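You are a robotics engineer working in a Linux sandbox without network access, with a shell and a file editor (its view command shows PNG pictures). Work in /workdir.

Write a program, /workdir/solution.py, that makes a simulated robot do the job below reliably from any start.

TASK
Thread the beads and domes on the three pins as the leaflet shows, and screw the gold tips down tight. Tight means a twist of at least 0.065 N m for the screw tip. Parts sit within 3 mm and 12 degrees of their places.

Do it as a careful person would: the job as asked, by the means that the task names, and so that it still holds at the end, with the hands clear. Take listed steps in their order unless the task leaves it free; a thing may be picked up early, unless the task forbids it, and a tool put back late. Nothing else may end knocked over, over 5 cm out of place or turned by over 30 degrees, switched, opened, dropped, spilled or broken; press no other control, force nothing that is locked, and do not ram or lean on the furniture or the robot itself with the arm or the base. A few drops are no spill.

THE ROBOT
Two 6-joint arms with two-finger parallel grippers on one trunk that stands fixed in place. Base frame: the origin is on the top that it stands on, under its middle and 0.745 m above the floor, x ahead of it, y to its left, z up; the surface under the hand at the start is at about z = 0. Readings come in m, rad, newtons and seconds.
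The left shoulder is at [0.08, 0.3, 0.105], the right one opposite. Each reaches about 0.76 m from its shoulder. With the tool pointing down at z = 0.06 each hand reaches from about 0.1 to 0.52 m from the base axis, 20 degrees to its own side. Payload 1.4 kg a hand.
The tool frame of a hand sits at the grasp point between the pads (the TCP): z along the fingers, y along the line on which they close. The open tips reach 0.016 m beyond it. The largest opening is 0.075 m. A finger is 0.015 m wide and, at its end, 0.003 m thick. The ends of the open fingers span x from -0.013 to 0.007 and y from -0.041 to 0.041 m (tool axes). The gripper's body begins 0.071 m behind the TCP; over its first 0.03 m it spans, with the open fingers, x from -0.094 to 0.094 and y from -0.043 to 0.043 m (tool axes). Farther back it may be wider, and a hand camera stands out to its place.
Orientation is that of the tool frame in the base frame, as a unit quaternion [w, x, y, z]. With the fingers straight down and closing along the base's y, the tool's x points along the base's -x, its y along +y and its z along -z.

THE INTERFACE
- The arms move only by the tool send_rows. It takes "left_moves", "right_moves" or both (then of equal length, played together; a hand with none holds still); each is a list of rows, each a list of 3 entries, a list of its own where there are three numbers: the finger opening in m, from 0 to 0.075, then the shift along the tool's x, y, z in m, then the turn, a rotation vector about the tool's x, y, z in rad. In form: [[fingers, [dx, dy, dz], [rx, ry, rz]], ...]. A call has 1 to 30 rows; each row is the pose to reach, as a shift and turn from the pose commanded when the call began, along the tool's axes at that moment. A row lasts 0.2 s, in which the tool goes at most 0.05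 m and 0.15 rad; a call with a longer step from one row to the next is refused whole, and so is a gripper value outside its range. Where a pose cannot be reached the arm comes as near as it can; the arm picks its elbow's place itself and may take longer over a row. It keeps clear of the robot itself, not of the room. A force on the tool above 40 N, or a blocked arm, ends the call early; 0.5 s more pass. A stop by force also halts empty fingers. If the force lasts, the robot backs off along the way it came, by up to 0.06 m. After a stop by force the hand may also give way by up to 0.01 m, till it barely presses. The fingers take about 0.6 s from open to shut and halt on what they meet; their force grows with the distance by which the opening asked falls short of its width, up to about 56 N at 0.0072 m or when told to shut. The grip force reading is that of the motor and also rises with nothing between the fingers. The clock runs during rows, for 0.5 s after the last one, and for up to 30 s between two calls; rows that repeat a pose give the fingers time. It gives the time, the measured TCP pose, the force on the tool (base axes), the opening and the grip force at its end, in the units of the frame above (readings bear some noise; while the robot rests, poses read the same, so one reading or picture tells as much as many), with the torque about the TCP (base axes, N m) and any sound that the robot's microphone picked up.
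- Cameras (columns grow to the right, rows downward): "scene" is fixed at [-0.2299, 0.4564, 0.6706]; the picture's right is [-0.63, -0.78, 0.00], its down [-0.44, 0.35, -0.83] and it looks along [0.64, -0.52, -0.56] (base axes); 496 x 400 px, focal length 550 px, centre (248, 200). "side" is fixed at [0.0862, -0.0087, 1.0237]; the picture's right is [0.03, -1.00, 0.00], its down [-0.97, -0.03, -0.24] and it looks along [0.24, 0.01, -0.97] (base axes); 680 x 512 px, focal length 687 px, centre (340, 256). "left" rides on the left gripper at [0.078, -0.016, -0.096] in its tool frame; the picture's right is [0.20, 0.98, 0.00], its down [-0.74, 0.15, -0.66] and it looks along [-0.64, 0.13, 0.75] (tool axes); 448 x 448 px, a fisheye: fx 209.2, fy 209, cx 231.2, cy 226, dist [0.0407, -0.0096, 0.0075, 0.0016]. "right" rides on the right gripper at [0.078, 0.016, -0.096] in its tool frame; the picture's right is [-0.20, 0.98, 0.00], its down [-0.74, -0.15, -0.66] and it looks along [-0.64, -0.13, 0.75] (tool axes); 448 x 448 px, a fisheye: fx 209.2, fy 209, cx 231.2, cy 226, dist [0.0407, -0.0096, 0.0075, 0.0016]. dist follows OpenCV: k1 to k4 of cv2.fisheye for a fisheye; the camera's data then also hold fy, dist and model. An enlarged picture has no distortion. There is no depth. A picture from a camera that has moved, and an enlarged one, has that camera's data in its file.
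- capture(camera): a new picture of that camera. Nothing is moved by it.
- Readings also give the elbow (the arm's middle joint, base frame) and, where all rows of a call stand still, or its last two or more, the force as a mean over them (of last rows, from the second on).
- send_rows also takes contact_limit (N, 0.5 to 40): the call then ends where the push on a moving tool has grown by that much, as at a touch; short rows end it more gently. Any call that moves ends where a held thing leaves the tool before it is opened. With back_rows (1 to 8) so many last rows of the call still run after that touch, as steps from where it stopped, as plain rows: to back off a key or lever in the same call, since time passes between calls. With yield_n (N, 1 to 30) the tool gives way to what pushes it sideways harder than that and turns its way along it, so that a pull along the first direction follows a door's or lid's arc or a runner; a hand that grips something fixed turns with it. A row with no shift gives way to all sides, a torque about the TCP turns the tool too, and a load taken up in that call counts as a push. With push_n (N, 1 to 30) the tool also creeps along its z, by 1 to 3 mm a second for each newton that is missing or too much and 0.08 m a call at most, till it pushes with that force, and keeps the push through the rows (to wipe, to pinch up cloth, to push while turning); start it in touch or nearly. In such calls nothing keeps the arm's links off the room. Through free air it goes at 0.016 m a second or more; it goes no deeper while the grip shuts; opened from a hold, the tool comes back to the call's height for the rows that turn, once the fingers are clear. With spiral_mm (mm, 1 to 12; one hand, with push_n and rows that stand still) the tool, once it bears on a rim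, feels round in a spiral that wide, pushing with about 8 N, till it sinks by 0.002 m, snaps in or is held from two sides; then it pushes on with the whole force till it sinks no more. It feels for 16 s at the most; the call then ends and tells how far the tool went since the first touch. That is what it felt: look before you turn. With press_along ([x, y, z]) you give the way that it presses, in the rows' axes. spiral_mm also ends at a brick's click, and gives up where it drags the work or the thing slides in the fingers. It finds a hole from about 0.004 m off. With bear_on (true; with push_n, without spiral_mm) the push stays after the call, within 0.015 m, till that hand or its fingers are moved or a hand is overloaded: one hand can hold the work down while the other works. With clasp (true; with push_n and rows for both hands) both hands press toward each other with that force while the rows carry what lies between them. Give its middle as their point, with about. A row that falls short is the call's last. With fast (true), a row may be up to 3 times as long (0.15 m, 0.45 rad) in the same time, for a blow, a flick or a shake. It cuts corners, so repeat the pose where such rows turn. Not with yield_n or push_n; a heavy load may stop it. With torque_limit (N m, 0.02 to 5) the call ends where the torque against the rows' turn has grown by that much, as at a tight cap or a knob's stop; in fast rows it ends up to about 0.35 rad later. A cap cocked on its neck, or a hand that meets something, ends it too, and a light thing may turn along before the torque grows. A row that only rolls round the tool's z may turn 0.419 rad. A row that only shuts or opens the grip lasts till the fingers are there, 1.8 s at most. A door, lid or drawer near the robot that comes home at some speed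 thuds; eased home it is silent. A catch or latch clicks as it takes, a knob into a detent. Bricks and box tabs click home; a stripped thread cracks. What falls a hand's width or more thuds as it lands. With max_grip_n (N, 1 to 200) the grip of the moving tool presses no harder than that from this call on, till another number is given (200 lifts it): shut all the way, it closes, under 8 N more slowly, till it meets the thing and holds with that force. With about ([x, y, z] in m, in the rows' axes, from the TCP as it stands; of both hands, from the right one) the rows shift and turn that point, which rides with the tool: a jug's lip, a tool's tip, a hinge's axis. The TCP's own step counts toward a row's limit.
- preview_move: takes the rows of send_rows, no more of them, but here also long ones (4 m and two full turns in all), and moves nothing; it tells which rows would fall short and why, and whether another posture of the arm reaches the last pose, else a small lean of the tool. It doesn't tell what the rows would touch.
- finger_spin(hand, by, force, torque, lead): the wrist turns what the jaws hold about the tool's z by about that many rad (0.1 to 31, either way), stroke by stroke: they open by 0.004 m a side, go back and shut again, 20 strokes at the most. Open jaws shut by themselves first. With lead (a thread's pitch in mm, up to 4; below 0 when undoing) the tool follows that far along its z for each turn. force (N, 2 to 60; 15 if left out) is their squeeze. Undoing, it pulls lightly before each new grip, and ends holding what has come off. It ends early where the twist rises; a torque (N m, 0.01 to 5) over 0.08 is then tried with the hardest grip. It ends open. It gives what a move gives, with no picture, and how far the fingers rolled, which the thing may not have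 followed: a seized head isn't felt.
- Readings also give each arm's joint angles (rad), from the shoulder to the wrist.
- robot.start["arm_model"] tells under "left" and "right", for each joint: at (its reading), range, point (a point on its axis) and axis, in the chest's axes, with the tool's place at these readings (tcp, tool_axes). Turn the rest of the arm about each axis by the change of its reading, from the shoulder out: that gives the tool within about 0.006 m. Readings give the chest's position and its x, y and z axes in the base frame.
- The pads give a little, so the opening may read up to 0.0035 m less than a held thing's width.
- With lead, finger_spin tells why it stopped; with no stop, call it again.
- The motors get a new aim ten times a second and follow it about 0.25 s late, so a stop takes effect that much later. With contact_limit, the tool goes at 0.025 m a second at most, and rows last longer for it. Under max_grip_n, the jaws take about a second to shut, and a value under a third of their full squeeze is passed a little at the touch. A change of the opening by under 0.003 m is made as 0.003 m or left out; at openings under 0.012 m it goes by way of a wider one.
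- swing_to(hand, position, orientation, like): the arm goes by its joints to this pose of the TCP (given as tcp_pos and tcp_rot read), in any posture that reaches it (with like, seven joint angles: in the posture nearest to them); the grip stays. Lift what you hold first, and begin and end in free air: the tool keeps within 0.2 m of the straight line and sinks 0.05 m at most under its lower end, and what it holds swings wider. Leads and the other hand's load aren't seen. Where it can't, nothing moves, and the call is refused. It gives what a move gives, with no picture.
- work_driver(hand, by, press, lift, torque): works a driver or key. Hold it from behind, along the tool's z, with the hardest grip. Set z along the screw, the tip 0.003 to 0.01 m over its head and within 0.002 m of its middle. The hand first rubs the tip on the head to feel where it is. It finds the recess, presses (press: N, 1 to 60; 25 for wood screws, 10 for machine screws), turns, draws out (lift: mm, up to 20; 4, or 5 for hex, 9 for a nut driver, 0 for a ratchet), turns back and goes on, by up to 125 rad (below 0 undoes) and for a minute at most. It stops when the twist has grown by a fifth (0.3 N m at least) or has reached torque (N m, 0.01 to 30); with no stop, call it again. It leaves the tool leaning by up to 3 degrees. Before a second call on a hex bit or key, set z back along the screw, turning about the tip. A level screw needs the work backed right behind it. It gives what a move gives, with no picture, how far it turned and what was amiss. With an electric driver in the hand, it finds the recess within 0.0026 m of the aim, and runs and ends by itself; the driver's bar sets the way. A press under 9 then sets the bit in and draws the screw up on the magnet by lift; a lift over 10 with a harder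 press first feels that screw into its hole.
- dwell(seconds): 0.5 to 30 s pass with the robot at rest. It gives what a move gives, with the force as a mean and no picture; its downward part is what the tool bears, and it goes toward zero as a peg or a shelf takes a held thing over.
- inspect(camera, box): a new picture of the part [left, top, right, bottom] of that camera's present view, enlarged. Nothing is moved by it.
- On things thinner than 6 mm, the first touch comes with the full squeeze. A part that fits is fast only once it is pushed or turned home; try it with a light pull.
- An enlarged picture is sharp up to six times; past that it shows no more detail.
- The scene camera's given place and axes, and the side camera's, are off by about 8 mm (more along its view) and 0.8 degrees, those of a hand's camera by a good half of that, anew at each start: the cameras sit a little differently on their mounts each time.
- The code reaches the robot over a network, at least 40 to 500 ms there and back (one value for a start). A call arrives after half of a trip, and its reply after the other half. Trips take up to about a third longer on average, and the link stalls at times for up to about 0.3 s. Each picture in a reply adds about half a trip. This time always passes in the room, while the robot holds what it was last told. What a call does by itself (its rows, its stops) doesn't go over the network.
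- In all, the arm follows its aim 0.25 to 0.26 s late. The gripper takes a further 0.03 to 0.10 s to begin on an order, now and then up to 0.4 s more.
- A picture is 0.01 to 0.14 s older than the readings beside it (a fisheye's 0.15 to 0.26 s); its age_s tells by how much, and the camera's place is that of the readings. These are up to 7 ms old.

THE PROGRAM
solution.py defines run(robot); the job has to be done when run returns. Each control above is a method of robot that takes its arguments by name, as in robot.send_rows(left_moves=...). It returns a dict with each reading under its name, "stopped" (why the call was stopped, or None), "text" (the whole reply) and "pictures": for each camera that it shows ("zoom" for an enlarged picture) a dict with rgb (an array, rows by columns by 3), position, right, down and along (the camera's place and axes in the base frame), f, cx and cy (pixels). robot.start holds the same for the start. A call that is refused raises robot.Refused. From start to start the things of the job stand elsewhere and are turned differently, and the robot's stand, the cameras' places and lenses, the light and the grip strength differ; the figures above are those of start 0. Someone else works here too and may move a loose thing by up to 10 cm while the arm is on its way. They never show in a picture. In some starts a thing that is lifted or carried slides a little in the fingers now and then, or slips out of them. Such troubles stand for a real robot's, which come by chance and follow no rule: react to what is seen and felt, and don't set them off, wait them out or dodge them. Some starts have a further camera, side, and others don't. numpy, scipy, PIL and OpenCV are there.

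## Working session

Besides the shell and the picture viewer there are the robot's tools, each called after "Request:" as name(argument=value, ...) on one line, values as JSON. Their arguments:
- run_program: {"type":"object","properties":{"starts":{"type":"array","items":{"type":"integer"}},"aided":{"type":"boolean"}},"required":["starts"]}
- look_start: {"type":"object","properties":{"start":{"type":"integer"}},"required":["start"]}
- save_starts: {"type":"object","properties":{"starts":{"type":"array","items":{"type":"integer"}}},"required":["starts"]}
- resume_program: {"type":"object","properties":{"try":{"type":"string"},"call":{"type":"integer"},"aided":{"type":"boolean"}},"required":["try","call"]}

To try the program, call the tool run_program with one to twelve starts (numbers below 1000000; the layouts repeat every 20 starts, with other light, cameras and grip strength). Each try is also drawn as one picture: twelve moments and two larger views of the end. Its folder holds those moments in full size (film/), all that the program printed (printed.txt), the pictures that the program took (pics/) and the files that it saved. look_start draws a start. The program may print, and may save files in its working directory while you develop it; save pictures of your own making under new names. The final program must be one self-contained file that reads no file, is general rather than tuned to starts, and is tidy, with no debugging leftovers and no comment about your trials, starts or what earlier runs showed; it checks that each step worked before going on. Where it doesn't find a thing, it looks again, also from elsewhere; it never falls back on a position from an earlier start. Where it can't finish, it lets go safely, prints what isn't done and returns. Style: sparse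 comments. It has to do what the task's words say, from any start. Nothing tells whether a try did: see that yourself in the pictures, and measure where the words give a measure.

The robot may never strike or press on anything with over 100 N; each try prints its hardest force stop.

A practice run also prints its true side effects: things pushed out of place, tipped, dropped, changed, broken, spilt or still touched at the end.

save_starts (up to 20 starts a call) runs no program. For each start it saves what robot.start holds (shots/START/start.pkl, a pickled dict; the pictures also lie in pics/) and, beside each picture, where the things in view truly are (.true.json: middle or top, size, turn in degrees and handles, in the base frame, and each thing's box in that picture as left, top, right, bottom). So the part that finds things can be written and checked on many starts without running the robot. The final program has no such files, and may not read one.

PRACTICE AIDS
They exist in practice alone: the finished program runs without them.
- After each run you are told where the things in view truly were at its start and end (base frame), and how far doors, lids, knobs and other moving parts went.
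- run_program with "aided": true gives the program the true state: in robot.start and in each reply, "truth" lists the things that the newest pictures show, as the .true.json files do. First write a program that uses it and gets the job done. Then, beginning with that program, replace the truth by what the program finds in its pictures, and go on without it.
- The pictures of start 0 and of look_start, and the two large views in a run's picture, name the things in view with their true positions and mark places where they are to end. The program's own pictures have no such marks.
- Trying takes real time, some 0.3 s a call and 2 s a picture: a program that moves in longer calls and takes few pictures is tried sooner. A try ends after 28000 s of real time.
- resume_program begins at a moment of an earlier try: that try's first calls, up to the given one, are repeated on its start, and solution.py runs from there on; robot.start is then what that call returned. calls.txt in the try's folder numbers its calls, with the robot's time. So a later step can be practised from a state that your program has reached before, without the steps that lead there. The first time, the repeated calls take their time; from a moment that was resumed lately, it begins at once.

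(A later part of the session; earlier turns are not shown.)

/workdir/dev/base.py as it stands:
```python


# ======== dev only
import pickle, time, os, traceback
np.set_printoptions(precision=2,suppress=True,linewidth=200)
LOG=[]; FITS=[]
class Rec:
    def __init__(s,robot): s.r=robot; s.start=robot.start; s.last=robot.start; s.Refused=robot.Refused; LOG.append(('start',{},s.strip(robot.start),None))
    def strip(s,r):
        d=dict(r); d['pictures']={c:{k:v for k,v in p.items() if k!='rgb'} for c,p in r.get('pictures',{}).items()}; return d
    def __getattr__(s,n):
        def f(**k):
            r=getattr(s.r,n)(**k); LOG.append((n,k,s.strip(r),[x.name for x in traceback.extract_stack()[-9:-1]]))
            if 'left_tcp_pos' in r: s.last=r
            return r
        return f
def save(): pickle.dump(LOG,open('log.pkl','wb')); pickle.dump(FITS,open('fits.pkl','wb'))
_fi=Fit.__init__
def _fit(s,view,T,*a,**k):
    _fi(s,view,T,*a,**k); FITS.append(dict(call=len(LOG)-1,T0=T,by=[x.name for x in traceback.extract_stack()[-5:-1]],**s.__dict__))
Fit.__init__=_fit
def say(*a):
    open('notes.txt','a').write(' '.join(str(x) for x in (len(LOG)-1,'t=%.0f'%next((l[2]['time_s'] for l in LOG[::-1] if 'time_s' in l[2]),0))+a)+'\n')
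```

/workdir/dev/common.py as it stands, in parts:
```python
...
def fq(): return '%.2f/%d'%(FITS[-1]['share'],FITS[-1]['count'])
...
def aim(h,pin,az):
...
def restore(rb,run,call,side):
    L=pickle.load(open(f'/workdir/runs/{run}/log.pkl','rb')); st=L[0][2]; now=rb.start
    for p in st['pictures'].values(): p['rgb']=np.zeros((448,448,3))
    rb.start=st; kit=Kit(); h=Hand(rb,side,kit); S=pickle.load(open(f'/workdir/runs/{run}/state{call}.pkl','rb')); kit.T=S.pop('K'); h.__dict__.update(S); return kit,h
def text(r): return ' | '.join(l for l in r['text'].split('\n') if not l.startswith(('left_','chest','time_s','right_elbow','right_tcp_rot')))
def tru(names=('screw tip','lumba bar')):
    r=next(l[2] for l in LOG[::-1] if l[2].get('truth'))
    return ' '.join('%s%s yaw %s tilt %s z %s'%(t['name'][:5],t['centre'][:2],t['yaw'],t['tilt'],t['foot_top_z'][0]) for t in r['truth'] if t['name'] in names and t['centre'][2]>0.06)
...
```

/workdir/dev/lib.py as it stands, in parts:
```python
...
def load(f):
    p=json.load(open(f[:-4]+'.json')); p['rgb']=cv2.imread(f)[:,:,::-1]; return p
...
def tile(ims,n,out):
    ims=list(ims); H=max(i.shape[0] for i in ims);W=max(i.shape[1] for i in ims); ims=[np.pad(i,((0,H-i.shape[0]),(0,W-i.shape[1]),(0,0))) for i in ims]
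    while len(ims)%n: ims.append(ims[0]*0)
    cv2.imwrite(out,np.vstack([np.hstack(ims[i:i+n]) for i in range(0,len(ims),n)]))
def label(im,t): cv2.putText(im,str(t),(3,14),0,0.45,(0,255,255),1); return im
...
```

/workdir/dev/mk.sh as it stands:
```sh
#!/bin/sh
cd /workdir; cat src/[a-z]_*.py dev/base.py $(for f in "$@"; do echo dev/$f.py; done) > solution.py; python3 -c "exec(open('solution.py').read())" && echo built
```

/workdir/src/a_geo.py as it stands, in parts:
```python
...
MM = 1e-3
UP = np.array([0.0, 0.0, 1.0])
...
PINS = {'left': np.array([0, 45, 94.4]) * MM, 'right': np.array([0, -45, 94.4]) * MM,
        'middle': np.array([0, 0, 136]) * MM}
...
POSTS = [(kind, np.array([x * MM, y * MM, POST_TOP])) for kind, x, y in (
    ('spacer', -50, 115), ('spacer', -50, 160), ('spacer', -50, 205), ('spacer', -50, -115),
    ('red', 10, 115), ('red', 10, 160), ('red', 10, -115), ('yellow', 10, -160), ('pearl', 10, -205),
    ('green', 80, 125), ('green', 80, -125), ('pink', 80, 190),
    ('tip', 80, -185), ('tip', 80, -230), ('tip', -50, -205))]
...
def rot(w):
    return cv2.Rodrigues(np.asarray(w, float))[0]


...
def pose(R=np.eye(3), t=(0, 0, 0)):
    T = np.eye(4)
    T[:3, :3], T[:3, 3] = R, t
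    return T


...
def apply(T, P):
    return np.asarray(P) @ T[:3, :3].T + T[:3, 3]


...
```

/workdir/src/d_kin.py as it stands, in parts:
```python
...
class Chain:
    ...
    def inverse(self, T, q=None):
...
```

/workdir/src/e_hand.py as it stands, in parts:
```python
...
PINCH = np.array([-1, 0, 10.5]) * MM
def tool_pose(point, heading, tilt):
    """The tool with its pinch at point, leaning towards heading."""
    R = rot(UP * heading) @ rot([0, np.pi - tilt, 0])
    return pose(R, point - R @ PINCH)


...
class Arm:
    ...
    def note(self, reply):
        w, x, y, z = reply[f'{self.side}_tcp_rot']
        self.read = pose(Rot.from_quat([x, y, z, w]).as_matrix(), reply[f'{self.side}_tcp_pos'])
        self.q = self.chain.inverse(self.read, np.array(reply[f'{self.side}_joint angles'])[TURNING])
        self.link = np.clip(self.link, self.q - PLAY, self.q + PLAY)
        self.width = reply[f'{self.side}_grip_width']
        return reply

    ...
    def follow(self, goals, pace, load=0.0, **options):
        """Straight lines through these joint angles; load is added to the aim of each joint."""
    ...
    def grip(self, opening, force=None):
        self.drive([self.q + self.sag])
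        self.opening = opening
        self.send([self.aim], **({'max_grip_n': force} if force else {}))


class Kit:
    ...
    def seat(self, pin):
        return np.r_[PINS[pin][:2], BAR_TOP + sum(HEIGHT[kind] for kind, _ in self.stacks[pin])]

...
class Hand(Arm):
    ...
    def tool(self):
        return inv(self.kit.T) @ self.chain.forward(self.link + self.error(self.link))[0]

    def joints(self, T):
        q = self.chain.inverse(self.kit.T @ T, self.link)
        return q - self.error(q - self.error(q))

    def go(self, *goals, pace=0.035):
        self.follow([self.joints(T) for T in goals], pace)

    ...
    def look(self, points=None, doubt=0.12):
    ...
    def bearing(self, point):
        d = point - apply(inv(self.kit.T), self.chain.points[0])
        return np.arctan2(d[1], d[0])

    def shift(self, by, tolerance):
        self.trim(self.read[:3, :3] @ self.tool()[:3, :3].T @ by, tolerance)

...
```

```bash
cd /workdir; cat runs/016_start0/notes.txt | cut -c1-620
```

```text
2 t=272 up pred [-0.19 -0.11 16.81] seen [-0.77 -1.8  18.03] lean [5.73 3.01] 0.79/221 held [-1.09 -0.12  1.83] [-12.14   0.29] w 12.5 0.88/52
4 t=274 near pred [-2.03 -1.82  4.24] seen [-3.54 -2.74  2.12] lean [1.   0.56] 0.80/198 held [-1.05 -0.15  1.83] [-12.9    0.38] w 12.5 0.95/55
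8 t=278 near pred [0.37 0.07 1.84] seen [0.09 0.22 2.36] lean [ 1.05 -0.65] 0.81/242 held [-1.03 -0.14  1.84] [-13.11   0.26] w 12.5 0.93/53
9 t=281 F [-3.91, -2.92, 1.73] M [-0.03, 0.03, 0.0]
10 t=281 sunk pred [-0.28  0.22 -5.79] seen [ 0.69 -0.45 -5.04] lean [ 2.15 -0.04] 0.67/160 held [-1.03 -0.15  1.92] [-12.67   0.36] w 12.5 0.93/56
10 t=281 screw[0.359, -0.069] yaw -63.0 tilt 1 z 0.09 lumba[0.355, -0.023] yaw -86.0 tilt 1 z 0.016
12 t=285 turned pinch [-1.8  -0.27  1.14] lean 1.0 w 12.5 0.94/461 screw[0.358, -0.068] yaw -143.0 tilt 1 z 0.09
15 t=287 open pinch [-1.56 -0.69  1.07] lean 1.2 w 23.5 0.93/462 screw[0.359, -0.068] yaw -143.0 tilt 0 z 0.09
17 t=293 back pinch [-1.97 -2.64  0.89] lean -1.0 w 23.5 0.91/288 screw[0.359, -0.068] yaw -143.0 tilt 0 z 0.09
22 t=298 trim pinch [-0.21  0.57  0.69] lean -0.1 w 23.5 0.91/288 screw[0.359, -0.068] yaw -143.0 tilt 0 z 0.09
25 t=307 free 1.96 6.5s F [-6.09, -4.13, -0.03] M [0.02, 0.02, 0.04]
28 t=309 open pinch [0.16 0.04 0.92] lean -0.1 w 24.4 0.93/463 screw[0.359, -0.068] yaw 103.0 tilt 0 z 0.09
30 t=314 back pinch [-1.04 -1.66  0.47] lean -0.0 w 24.4 0.92/291 screw[0.359, -0.068] yaw 103.0 tilt 0 z 0.09
33 t=324 free 1.95 6.9s F [-6.04, -4.12, 0.03] M [0.08, 0.0, 0.05]
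37 t=331 back pinch [-0.22 -1.68 -0.24] lean -0.2 w 23.5 0.90/282 screw[0.359, -0.069] yaw -11.0 tilt 0 z 0.089
40 t=340 free 1.97 6.5s F [-5.9, -4.24, 0.2] M [0.04, 0.04, 0.1]
44 t=348 back pinch [-1.25 -2.87  1.59] lean 0.1 w 24.4 0.90/285 screw[0.359, -0.069] yaw -125.0 tilt 0 z 0.089
48 t=352 trim pinch [-0.47 -0.03 -0.17] lean 1.1 w 24.4 0.89/283 screw[0.359, -0.069] yaw -125.0 tilt 0 z 0.089
51 t=361 free 1.96 6.1s F [-6.38, -4.43, -0.18] M [0.07, -0.02, 0.09]
55 t=368 back pinch [ 0.71 -2.18  0.28] lean -0.1 w 24.4 0.91/286 screw[0.359, -0.068] yaw 121.0 tilt 0 z 0.089
57 t=369 trim pinch [-0.06 -0.16  0.21] lean 0.4 w 24.4 0.93/297 screw[0.359, -0.068] yaw 121.0 tilt 0 z 0.089
60 t=379 free 1.96 6.5s F [-5.93, -4.52, -0.01] M [0.06, 0.02, 0.06]
64 t=386 back pinch [-0.24 -0.98 -0.46] lean -0.1 w 24.4 0.93/293 screw[0.359, -0.068] yaw 7.0 tilt 0 z 0.089
67 t=395 free 1.96 6.1s F [-5.95, -3.8, -0.16] M [0.05, -0.01, 0.06]
71 t=402 back pinch [-1.2  -1.41 -2.73] lean -0.0 w 24.4 0.92/290 screw[0.359, -0.068] yaw -107.0 tilt 0 z 0.089
74 t=405 trim pinch [-0.37 -0.19 -0.1 ] lean 0.1 w 24.4 0.90/285 screw[0.359, -0.068] yaw -107.0 tilt 0 z 0.089
77 t=414 free 1.96 6.5s F [-3.94, -2.93, -0.26] M [0.04, 0.01, 0.05]
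81 t=421 back pinch [-0.28 -1.38  0.37] lean -0.1 w 23.5 0.92/287 screw[0.359, -0.068] yaw 139.0 tilt 0 z 0.089
84 t=431 free 1.96 7.2s F [-6.18, -4.1, -0.04] M [0.03, 0.0, 0.11]
88 t=438 back pinch [-1.18 -1.43 -0.93] lean 0.1 w 24.2 0.91/290 screw[0.359, -0.069] yaw 25.0 tilt 0 z 0.088
91 t=447 free 1.96 6.1s F [-5.96, -4.05, -0.05] M [0.02, 0.02, 0.07]
95 t=454 back pinch [ 0.72 -0.83  0.04] lean -0.1 w 23.5 0.91/288 screw[0.359, -0.069] yaw -89.0 tilt 0 z 0.088
98 t=464 free 1.96 6.8s F [-5.65, -4.23, 0.14] M [0.07, 0.04, 0.04]
102 t=471 back pinch [ 0.07 -0.81  0.58] lean 0.0 w 23.5 0.92/288 screw[0.359, -0.068] yaw 157.0 tilt 0 z 0.088
105 t=479 free 1.96 5.7s F [-6.05, -4.34, 0.07] M [0.05, 0.01, 0.04]
109 t=487 back pinch [-0.16 -2.66  1.79] lean -0.2 w 24.4 0.91/287 screw[0.359, -0.069] yaw 43.0 tilt 0 z 0.088
114 t=492 trim pinch [-0.11  0.31  0.51] lean 0.8 w 24.4 0.92/291 screw[0.359, -0.069] yaw 43.0 tilt 0 z 0.088
117 t=501 free 1.95 6.5s F [-6.11, -4.43, 0.07] M [0.08, 0.0, 0.1]
121 t=508 back pinch [-1.13 -2.18 -0.64] lean -0.0 w 23.5 0.93/290 screw[0.359, -0.068] yaw -71.0 tilt 0 z 0.088
124 t=517 free 1.96 6.1s F [-5.17, -3.18, -0.25] M [0.04, 0.02, 0.07]
128 t=524 back pinch [-1.55 -2.83  1.06] lean -0.2 w 23.8 0.91/290 screw[0.359, -0.068] yaw 175.0 tilt 0 z 0.088
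130 t=526 trim pinch [ 0.18 -0.22  0.95] lean 0.6 w 23.8 0.90/288 screw[0.359, -0.068] yaw 175.0 tilt 0 z 0.088
133 t=535 free 1.96 6.5s F [-6.06, -4.09, 0.13] M [0.06, 0.0, 0.07]
137 t=542 back pinch [-0.81 -1.39  0.97] lean 0.1 w 24.4 0.93/295 screw[0.359, -0.068] yaw 61.0 tilt 0 z 0.088
140 t=552 free 1.96 6.5s F [-5.35, -3.61, 0.11] M [0.04, 0.04, 0.06]
144 t=559 back pinch [-0.82 -2.86 -1.88] lean -0.1 w 24.2 0.90/284 screw[0.359, -0.068] yaw -53.0 tilt 0 z 0.087
146 t=560 trim pinch [-0.23 -0.65 -1.97] lean 0.6 w 24.2 0.93/295 screw[0.359, -0.068] yaw -53.0 tilt 0 z 0.087
149 t=569 free 1.96 6.4s F [-6.18, -4.26, 0.11] M [0.05, 0.02, 0.01]
153 t=576 back pinch [-2.1  -2.26 -1.02] lean 0.2 w 24.4 0.93/291 screw[0.359, -0.068] yaw -167.0 tilt 0 z 0.087
156 t=579 trim pinch [-0.53 -0.24 -1.06] lean 0.9 w 24.4 0.91/291 screw[0.359, -0.068] yaw -167.0 tilt 0 z 0.087
159 t=588 free 1.97 6.4s F [-5.83, -4.35, 0.34] M [0.08, -0.02, 0.06]
163 t=596 back pinch [ 1.7  -0.63  3.3 ] lean -0.1 w 24.4 0.90/288 screw[0.359, -0.069] yaw 78.0 tilt 0 z 0.087
169 t=602 trim pinch [ 0.59  0.18 -0.25] lean 0.4 w 24.4 0.93/298 screw[0.359, -0.069] yaw 78.0 tilt 0 z 0.087
172 t=612 free 1.95 6.8s F [-4.69, -3.45, 0.0] M [0.08, 0.05, 0.04]
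176 t=619 back pinch [ 0.06 -0.5   2.12] lean -0.0 w 24.4 0.91/287 screw[0.359, -0.068] yaw -30.0 tilt 0 z 0.087
178 t=620 trim pinch [-0.16 -0.46  0.91] lean 0.0 w 24.4 0.91/288 screw[0.359, -0.068] yaw -30.0 tilt 0 z 0.087
181 t=631 free 1.96 8.1s F [-5.73, -4.31, 0.1] M [0.11, 0.02, 0.09]
185 t=638 back pinch [ 1.27 -2.41  3.09] lean -0.4 w 23.5 0.92/289 screw[0.359, -0.068] yaw -47.0 tilt 0 z 0.087
189 t=642 trim pinch [-0.19  0.29  1.27] lean 0.4 w 23.5 0.90/288 screw[0.359, -0.068] yaw -47.0 tilt 0 z 0.087
192 t=654 free 1.96 8.9s F [-6.03, -4.27, -0.07] M [0.05, 0.0, 0.09]
196 t=661 back pinch [3.   0.67 2.62] lean -0.3 w 24.4 0.91/295 screw[0.359, -0.068] yaw -59.0 tilt 0 z 0.087
200 t=665 trim pinch [ 0.7 -0.1 -0.1] lean -0.4 w 24.4 0.91/292 screw[0.359, -0.068] yaw -59.0 tilt 0 z 0.087
203 t=676 free 1.95 8.1s F [-6.11, -4.25, -0.08] M [0.03, 0.01, 0.12]
207 t=683 back pinch [ 1.58 -0.57  2.47] lean -0.3 w 24.4 0.90/290 screw[0.359, -0.068] yaw -60.0 tilt 0 z 0.087
209 t=684 trim pinch [0.11 0.49 0.15] lean 0.1 w 24.4 0.90/287 screw[0.359, -0.068] yaw -60.0 tilt 0 z 0.087
212 t=695 free 1.96 8.1s F [-5.79, -4.22, 0.07] M [0.05, -0.01, 0.1]
216 t=702 back pinch [-2.15  1.26 -2.95] lean -0.0 w 23.5 0.89/285 screw[0.36, -0.068] yaw -60.0 tilt 1 z 0.087
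221 t=707 trim pinch [-0.06  0.46 -1.02] lean -0.3 w 23.5 0.91/286 screw[0.359, -0.068] yaw -60.0 tilt 0 z 0.087
224 t=718 free 1.96 7.7s F [-6.64, -3.85, -0.23] M [0.08, 0.05, 0.11]
228 t=725 back pinch [1.42 1.   0.01] lean 0.2 w 24.4 0.91/289 screw[0.359, -0.068] yaw -62.0 tilt 0 z 0.087
231 t=735 free 1.96 7.2s F [-6.02, -3.69, -0.06] M [0.05, 0.02, 0.05]
235 t=742 back pinch [-0.01 -0.18  0.47] lean -0.2 w 24.4 0.91/290 screw[0.359, -0.068] yaw -63.0 tilt 0 z 0.087
238 t=753 free 1.96 8.2s F [-6.12, -4.16, 0.12] M [0.07, 0.04, 0.1]
242 t=761 back pinch [ 1.3   1.92 -0.18] lean -0.0 w 24.4 0.91/290 screw[0.359, -0.068] yaw -64.0 tilt 0 z 0.087
245 t=772 free 1.95 8.4s F [-5.92, -4.19, 0.08] M [0.09, 0.02, 0.08]
249 t=779 back pinch [1.14 1.42 0.77] lean 0.2 w 23.5 0.91/292 screw[0.359, -0.068] yaw -65.0 tilt 0 z 0.087
252 t=789 free 1.96 7.6s F [-4.78, -3.1, -0.08] M [0.03, -0.01, 0.1]
256 t=796 back pinch [ 0.23 -0.43  0.95] lean -0.2 w 24.4 0.92/294 screw[0.359, -0.068] yaw -66.0 tilt 0 z 0.087
259 t=806 free 1.96 7.2s F [-5.52, -3.81, 0.1] M [0.1, 0.01, 0.1]
263 t=814 back pinch [ 0.56 -0.67 -0.22] lean -0.1 w 23.5 0.93/292 screw[0.359, -0.068] yaw -67.0 tilt 0 z 0.087
266 t=824 free 1.96 7.2s F [-4.54, -2.98, -0.04] M [0.06, 0.04, 0.12]
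270 t=831 back pinch [ 1.67 -2.41  2.09] lean -0.1 w 24.4 0.90/286 screw[0.359, -0.068] yaw -68.0 tilt 0 z 0.087
273 t=834 trim pinch [ 0.4  -0.04  0.79] lean 0.6 w 24.4 0.92/293 screw[0.359, -0.068] yaw -68.0 tilt 0 z 0.087
276 t=844 free 1.97 7.2s F [-5.87, -4.69, 0.26] M [0.07, 0.04, 0.11]
280 t=848 end pinch [ 0.72  0.1  30.88] lean 0.4 w 29.5 0.92/417 screw[0.359, -0.068] yaw -69.0 tilt 0 z 0.087
```

```bash
cd /workdir && sed -n '466,474p' runs/016_start0/calls.txt | cut -c1-150; cat >> dev/common.py <<'E'
def restore2(rb,run,n,side='right'):
    now=rb.start; kit,h=restore(rb,'013_start0',299,side)
    for name,k,r,by in pickle.load(open(f'/workdir/runs/{run}/log.pkl','rb'))[1:n+1]:
        if name=='send_rows': m=k[side+'_moves'][-1]; h.aim=h.aim@pose(rot(m[2]),m[1]); h.opening=m[0]
        if side+'_tcp_pos' in r: h.note(r)
    h.held=None
    for i in (3,6,10): kit.stacks['right'].append((POSTS[i][0],kit.seat('right')))
    kit.waiting=[p for i,p in enumerate(POSTS) if i not in(3,6,10,12)]
    return kit,h
def mz(h,n=8):
    return 'Mz %.3f lag %.1f'%(np.mean([h.robot.dwell(seconds=0.5)[h.side+'_wrist_torque'][2] for _ in range(n)]),1e3*(h.chain.inverse(h.aim,h.q)-h.q)[5])
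E
cat > dev/e10.py <<'E'
LIMITS=[(0.05,30),(0.05,30),(0.05,30),(0.08,40),(0.08,40),(0.1,200),(0.1,200),(0.2,200),(0.2,200),(2,200),(2,200)]
def run(robot):
    rb=Rec(robot)
    try:
        kit,h=restore2(rb,'016_start0',169); pin='right'; top=PINS[pin]; az=h.bearing(top)
        p=kit.seat(pin)+UP*11*MM
        def see(t):
            h.look(doubt=0.05); T=h.tool(); a=np.arctan2(-T[1,0],-T[0,0]); e=apply(T,PINCH)-p
            say(t,'pinch',rot(-UP*a)@e*1e3,'lean %.1f'%np.degrees(T[2,1]),'w %.1f'%(h.width*1e3),fq(),tru()); return e
        a0,a1=az+0.6,az-1.4
        see('start')
        for lim,g in LIMITS:
            h.grip(0,g); q0=h.q[5]; t0=rb.last['time_s']; ff=rb.last['right_finger_force']
            try: h.follow([h.joints(tool_pose(p,a1,0.2))],0.035,torque_limit=lim); r=rb.last; say(lim,g,ff,'free %.2f'%(h.q[5]-q0),'%.1fs'%(r['time_s']-t0),r.get('sound'),mz(h))
            except Trouble as t:
                say(lim,g,ff,'turned %.2f'%(h.q[5]-q0),text(rb.last)[200:],mz(h)); see('stopped')
            h.grip(0.024); see('open')
            h.go(tool_pose(p,a0,0.2)); e=see('back')
            for _ in range(3):
                if np.abs(e).max()<2*MM: break
                h.shift(-e,0.6*MM); h.look(doubt=0.05); e=apply(h.tool(),PINCH)-p
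        h.grip(0.03); h.go(pose(t=UP*0.03)@h.tool(),pace=0.01); see('end')
    except Exception: say(traceback.format_exc())
    save()
E
dev/mk.sh common e10
```

```text
466 600.8 s send_rows
467 602.0 s send_rows
468 602.2 s capture
469 603.1 s send_rows
470 604.8 s send_rows
471 611.6 s send_rows
472 612.5 s send_rows
473 613.3 s send_rows
474 618.6 s send_rows
built
```

Request:
resume_program(try="016_start0", call=468, aided=true)

```text
start 0: the program ran to its end; ended at 925 s after 282 calls; force stops 0; side effects: none; picture: runs/017_start0/film.png
truly, at the start (base frame, m): spacer bead middle [0.298, 0.088, 0.023], turned -86.0 degrees; silk bead middle [0.357, 0.092, 0.028], turned -86.0 degrees; small dome middle [0.427, 0.107, 0.027], turned -86.0 degrees; spacer bead middle [0.294, 0.133, 0.023], turned -86.0 degrees; silk bead middle [0.354, 0.137, 0.028], turned -86.0 degrees; small dome middle [0.444, -0.142, 0.027], turned -86.0 degrees; spacer bead middle [0.291, 0.178, 0.023], turned -86.0 degrees; silk bead middle [0.377, -0.182, 0.028], turned -86.0 degrees; pearl bead middle [0.38, -0.227, 0.026], turned -86.0 degrees; silk bead middle [0.374, -0.137, 0.028], turned -86.0 degrees; spacer bead middle [0.314, -0.142, 0.023], turned -86.0 degrees; large dome middle [0.422, 0.172, 0.028], turned -86.0 degrees; screw tip middle [0.449, -0.202, 0.03], turned -86.0 degrees; screw tip middle [0.452, -0.247, 0.03], turned -86.0 degrees; screw tip middle [0.32, -0.231, 0.03], turned -86.0 degrees; orange t-shirt middle [0.347, 0.417, 0.032], its own corners (two of the hem, then the upper outer ends) [[0.269, 0.407, 0.001], [0.34, 0.42, 0.001], [0.403, 0.322, 0.001], [0.287, 0.489, 0.001]], the middle of its top edge [0.433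, 0.4, 0.005], 20% lying open
truly, at the end (base frame, m): spacer bead middle [0.298, 0.088, 0.023], turned -86.0 degrees; silk bead middle [0.358, 0.092, 0.028], turned -86.0 degrees; small dome middle [0.427, 0.107, 0.027], turned -86.0 degrees; spacer bead middle [0.295, 0.133, 0.023], turned -86.0 degrees; silk bead middle [0.354, 0.137, 0.028], turned -86.0 degrees; small dome middle [0.36, -0.068, 0.079], turned -6.0 degrees; spacer bead middle [0.291, 0.178, 0.023], turned -86.0 degrees; silk bead middle [0.377, -0.182, 0.028], turned -86.0 degrees; pearl bead middle [0.38, -0.227, 0.026], turned -86.0 degrees; silk bead middle [0.36, -0.068, 0.063], turned -53.0 degrees; spacer bead middle [0.36, -0.068, 0.05], turned -63.0 degrees; large dome middle [0.422, 0.172, 0.028], turned -86.0 degrees; screw tip middle [0.359, -0.068, 0.098], turned -118.0 degrees; screw tip middle [0.452, -0.247, 0.03], turned -86.0 degrees; screw tip middle [0.321, -0.231, 0.03], turned -86.0 degrees; lumba bar middle [0.356, -0.023, 0.076], turned -86.0 degrees
```

```bash
cd /workdir; cat runs/017_start0/notes.txt | cut -c1-620
```

```text
1 t=602 start pinch [ 0.49  0.16 -0.26] lean 0.4 w 24.4 0.92/294 screw[0.359, -0.069] yaw 78.0 tilt 0 z 0.087 lumba[0.356, -0.024] yaw -86.0 tilt 0 z 0.016
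12 t=623 0.05 30 31.2 free 1.95 8.8s None Mz 0.081 lag 10.4
15 t=625 open pinch [-0.58 -0.26  0.86] lean 0.5 w 24.2 0.94/466 screw[0.359, -0.068] yaw -36.0 tilt 0 z 0.087 lumba[0.356, -0.023] yaw -86.0 tilt 0 z 0.016
17 t=631 back pinch [ 0.49 -2.95  3.08] lean -0.2 w 24.2 0.92/289 screw[0.359, -0.068] yaw -36.0 tilt 0 z 0.087 lumba[0.356, -0.023] yaw -86.0 tilt 0 z 0.016
31 t=647 0.05 30 29.0 turned 0.23 0.668, 0.375, 0.0, 1.428, 1.122, 1.487, -0.356] | right joints allow a turn about the tool's z of: [2.443, -1.745] | stopped in row 3 (right hand): the torque grew by the amount asked; the commanded pose is now the measured one Mz -0.096 lag 0.0
32 t=647 stopped pinch [ 0.31 -0.67 -0.99] lean 0.7 w 12.1 0.92/387 screw[0.36, -0.069] yaw -49.0 tilt 0 z 0.087 lumba[0.356, -0.024] yaw -86.0 tilt 0 z 0.016
35 t=648 open pinch [ 0.36 -1.06 -0.93] lean 0.7 w 24.2 0.93/360 screw[0.359, -0.069] yaw -49.0 tilt 0 z 0.087 lumba[0.356, -0.024] yaw -86.0 tilt 0 z 0.016
37 t=651 back pinch [-0.9  -2.64 -1.51] lean -0.1 w 24.2 0.90/287 screw[0.359, -0.069] yaw -49.0 tilt 0 z 0.087 lumba[0.356, -0.024] yaw -86.0 tilt 0 z 0.016
51 t=667 0.05 30 28.2 turned 0.09  [0.672, 0.36, 0.0, 1.445, 1.121, 1.449, -0.564] | right joints allow a turn about the tool's z of: [2.793, -1.396] | stopped in row 3 (right hand): the torque grew by the amount asked; the commanded pose is now the measured one Mz -0.084 lag 0.0
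52 t=667 stopped pinch [-0.05 -0.9   0.08] lean 0.2 w 12.1 0.92/307 screw[0.36, -0.069] yaw -52.0 tilt 1 z 0.087 lumba[0.356, -0.024] yaw -86.0 tilt 1 z 0.016
55 t=668 open pinch [-0.03 -0.86  0.01] lean 0.2 w 24.2 0.91/288 screw[0.359, -0.069] yaw -52.0 tilt 0 z 0.087 lumba[0.356, -0.024] yaw -86.0 tilt 0 z 0.016
57 t=670 back pinch [ 0.9  -2.58  1.66] lean -0.3 w 24.2 0.88/281 screw[0.359, -0.069] yaw -52.0 tilt 0 z 0.087 lumba[0.356, -0.024] yaw -86.0 tilt 0 z 0.016
75 t=692 0.08 40 32.0 turned 0.18 7, 0.368, 0.0, 1.431, 1.134, 1.449, -0.565] | right joints allow a turn about the tool's z of: [2.793, -1.396] | stopped in row 3 (right hand): the torque grew by the amount asked; the commanded pose is now the measured one Mz -0.091 lag 0.0
76 t=692 stopped pinch [-0.27 -1.01  0.14] lean 0.5 w 12.1 0.92/299 screw[0.36, -0.069] yaw -61.0 tilt 1 z 0.087 lumba[0.356, -0.024] yaw -86.0 tilt 1 z 0.016
79 t=694 open pinch [-0.4  -0.97  0.01] lean 0.5 w 24.2 0.91/290 screw[0.359, -0.069] yaw -61.0 tilt 0 z 0.087 lumba[0.356, -0.024] yaw -86.0 tilt 0 z 0.016
81 t=696 back pinch [-2.2  -1.34 -0.92] lean 0.1 w 24.2 0.90/284 screw[0.359, -0.069] yaw -61.0 tilt 0 z 0.087 lumba[0.356, -0.024] yaw -86.0 tilt 0 z 0.016
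110 t=730 0.08 40 34.3 turned 0.09 .672, 0.361, 0.0, 1.443, 1.175, 1.382, -0.956] | right joints allow a turn about the tool's z of: [3.142, -1.047] | stopped in row 4 (right hand): the torque grew by the amount asked; the commanded pose is now the measured one Mz -0.089 lag 0.0
111 t=730 stopped pinch [-2.35 -0.13 -1.01] lean 0.1 w 12.1 0.89/228 screw[0.359, -0.069] yaw -67.0 tilt 0 z 0.087 lumba[0.356, -0.024] yaw -86.0 tilt 0 z 0.016
114 t=732 open pinch [-2.28 -0.16 -1.02] lean 0.1 w 24.2 0.80/297 screw[0.359, -0.069] yaw -67.0 tilt 0 z 0.087 lumba[0.356, -0.024] yaw -86.0 tilt 0 z 0.016
116 t=734 back pinch [-3.46 -0.62  1.21] lean 0.2 w 24.2 0.89/282 screw[0.359, -0.069] yaw -67.0 tilt 0 z 0.087 lumba[0.356, -0.024] yaw -86.0 tilt 0 z 0.016
130 t=750 0.1 200 55.9 turned 0.12 0.672, 0.354, 0.0, 1.447, 1.121, 1.445, -0.571] | right joints allow a turn about the tool's z of: [2.793, -1.396] | stopped in row 4 (right hand): the torque grew by the amount asked; the commanded pose is now the measured one Mz -0.116 lag 0.0
131 t=750 stopped pinch [-0.15 -0.47  1.12] lean 0.2 w 12.1 0.91/288 screw[0.359, -0.069] yaw -67.0 tilt 0 z 0.087 lumba[0.356, -0.024] yaw -85.0 tilt 0 z 0.016
134 t=752 open pinch [-0.09 -0.45  1.05] lean 0.1 w 24.0 0.90/283 screw[0.359, -0.069] yaw -67.0 tilt 0 z 0.087 lumba[0.356, -0.024] yaw -86.0 tilt 0 z 0.016
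136 t=754 back pinch [ 1.89 -2.97  2.41] lean -0.8 w 24.0 0.90/287 screw[0.359, -0.069] yaw -67.0 tilt 0 z 0.087 lumba[0.356, -0.024] yaw -86.0 tilt 0 z 0.016
156 t=776 0.1 200 56.6 turned 0.10 [0.679, 0.37, 0.0, 1.433, 1.168, 1.41, -0.862] | right joints allow a turn about the tool's z of: [3.142, -1.047] | stopped in row 4 (right hand): the torque grew by the amount asked; the commanded pose is now the measured one Mz -0.094 lag 0.0
157 t=776 stopped pinch [-1.1  -0.45 -1.6 ] lean 0.0 w 12.1 0.93/237 screw[0.36, -0.069] yaw -71.0 tilt 0 z 0.087 lumba[0.356, -0.024] yaw -86.0 tilt 0 z 0.016
160 t=778 open pinch [-1.11 -0.47 -1.57] lean 0.0 w 24.0 0.84/303 screw[0.359, -0.069] yaw -71.0 tilt 0 z 0.087 lumba[0.356, -0.024] yaw -86.0 tilt 0 z 0.016
162 t=780 back pinch [ 1.86 -3.91  3.98] lean -0.7 w 24.0 0.88/282 screw[0.359, -0.069] yaw -71.0 tilt 0 z 0.087 lumba[0.356, -0.024] yaw -86.0 tilt 0 z 0.016
182 t=804 0.2 200 55.7 turned 0.44 0.672, 0.365, 0.0, 1.435, 1.127, 1.468, -0.494] | right joints allow a turn about the tool's z of: [2.618, -1.571] | stopped in row 6 (right hand): the torque grew by the amount asked; the commanded pose is now the measured one Mz -0.079 lag 0.0
185 t=806 stopped pinch [-0.05 -0.88  0.57] lean 0.2 w 11.9 0.91/334 screw[0.36, -0.069] yaw -95.0 tilt 1 z 0.087 lumba[0.356, -0.024] yaw -86.0 tilt 1 z 0.016
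188 t=808 open pinch [-0.07 -0.99  0.44] lean 0.1 w 24.0 0.91/296 screw[0.359, -0.069] yaw -95.0 tilt 0 z 0.087 lumba[0.356, -0.024] yaw -86.0 tilt 0 z 0.016
190 t=810 back pinch [-2.22 -2.47  0.27] lean -0.4 w 24.0 0.89/287 screw[0.359, -0.069] yaw -95.0 tilt 0 z 0.087 lumba[0.356, -0.024] yaw -86.0 tilt 0 z 0.016
204 t=825 0.2 200 56.2 turned 0.15 .672, 0.365, 0.0, 1.435, 1.124, 1.471, -0.463] | right joints allow a turn about the tool's z of: [2.618, -1.571] | stopped in row 4 (right hand): the torque grew by the amount asked; the commanded pose is now the measured one Mz -0.111 lag 0.0
205 t=825 stopped pinch [-0.07 -0.58  0.44] lean 0.3 w 12.1 0.92/334 screw[0.36, -0.069] yaw -97.0 tilt 0 z 0.087 lumba[0.356, -0.024] yaw -86.0 tilt 0 z 0.016
208 t=827 open pinch [-0.04 -0.52  0.36] lean 0.3 w 24.0 0.91/293 screw[0.359, -0.069] yaw -97.0 tilt 0 z 0.087 lumba[0.356, -0.024] yaw -86.0 tilt 0 z 0.016
210 t=830 back pinch [-0.06 -2.95  1.68] lean -0.4 w 24.0 0.85/272 screw[0.359, -0.069] yaw -97.0 tilt 0 z 0.087 lumba[0.356, -0.024] yaw -86.0 tilt 0 z 0.016
239 t=868 2 200 55.5 free 2.58 6.5s None Mz 0.130 lag 89.6
242 t=870 open pinch [3.05 0.58 0.19] lean -0.0 w 24.0 0.93/485 screw[0.359, -0.068] yaw -115.0 tilt 0 z 0.087 lumba[0.356, -0.024] yaw -86.0 tilt 0 z 0.016
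244 t=876 back pinch [-1.8  -2.68  2.84] lean -0.3 w 24.0 0.86/278 screw[0.359, -0.068] yaw -115.0 tilt 0 z 0.087 lumba[0.356, -0.024] yaw -86.0 tilt 0 z 0.016
264 t=903 2 200 55.9 free 2.25 5.8s None Mz 0.129 lag 82.4
267 t=905 open pinch [1.26 1.23 1.11] lean 0.0 w 24.0 0.92/472 screw[0.359, -0.068] yaw -118.0 tilt 0 z 0.087 lumba[0.356, -0.023] yaw -86.0 tilt 0 z 0.016
269 t=910 back pinch [-0.1  -1.9   2.05] lean -0.3 w 24.0 0.88/282 screw[0.359, -0.068] yaw -118.0 tilt 0 z 0.087 lumba[0.356, -0.023] yaw -86.0 tilt 0 z 0.016
282 t=925 end pinch [-0.57 -5.57 33.12] lean -0.4 w 29.9 0.83/323 screw[0.359, -0.068] yaw -118.0 tilt 0 z 0.087 lumba[0.356, -0.023] yaw -86.0 tilt 0 z 0.016
```

```bash
cd /workdir && rm -f viz/a.png; python3 - <<'E'
exec(open('dev/lib.py').read())
tile([label(cv2.resize(cv2.imread(f'shots/{s}/pics/000_scene.png'),(310,250),interpolation=cv2.INTER_AREA),s) for s in range(20)],5,'viz/a.png')
for s in range(20):
    th={}
    for f in glob.glob(f'shots/{s}/pics/*.true.json'):
        for t in json.load(open(f))['things']:
            if t['name'] not in('spacer bead','silk bead','pearl bead','small dome','large dome','screw tip','lumba bar'): th[t['name']]=(t['centre'],t.get('top_z',t.get('foot_top_z')))
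    print(s,th)
E
```

```text
0 {'orange t-shirt': ([0.347, 0.417, 0.032], 0.111)}
1 {'orange t-shirt': ([0.323, 0.443, 0.032], 0.111)}
2 {'orange t-shirt': ([0.363, 0.378, 0.032], 0.111)}
3 {'orange t-shirt': ([0.375, 0.414, 0.032], 0.111)}
4 {'orange t-shirt': ([0.363, 0.394, 0.032], 0.111)}
5 {'orange t-shirt': ([0.325, 0.474, 0.032], 0.111)}
6 {'orange t-shirt': ([0.293, 0.462, 0.032], 0.111)}
7 {'orange t-shirt': ([0.276, 0.408, 0.032], 0.111)}
8 {'orange t-shirt': ([0.263, 0.394, 0.032], 0.111)}
9 {'orange t-shirt': ([0.29, 0.422, 0.032], 0.111)}
10 {}
11 {'orange t-shirt': ([0.296, 0.422, 0.032], 0.111)}
12 {'orange t-shirt': ([0.326, 0.426, 0.032], 0.111)}
13 {'orange t-shirt': ([0.252, 0.397, 0.032], 0.111)}
14 {'orange t-shirt': ([0.261, 0.412, 0.032], 0.111)}
15 {'orange t-shirt': ([0.301, 0.407, 0.032], 0.111)}
16 {'orange t-shirt': ([0.28, 0.425, 0.032], 0.111)}
17 {}
18 {'orange t-shirt': ([0.335, 0.377, 0.032], 0.111)}
19 {'orange t-shirt': ([0.318, 0.464, 0.032], 0.111)}
```

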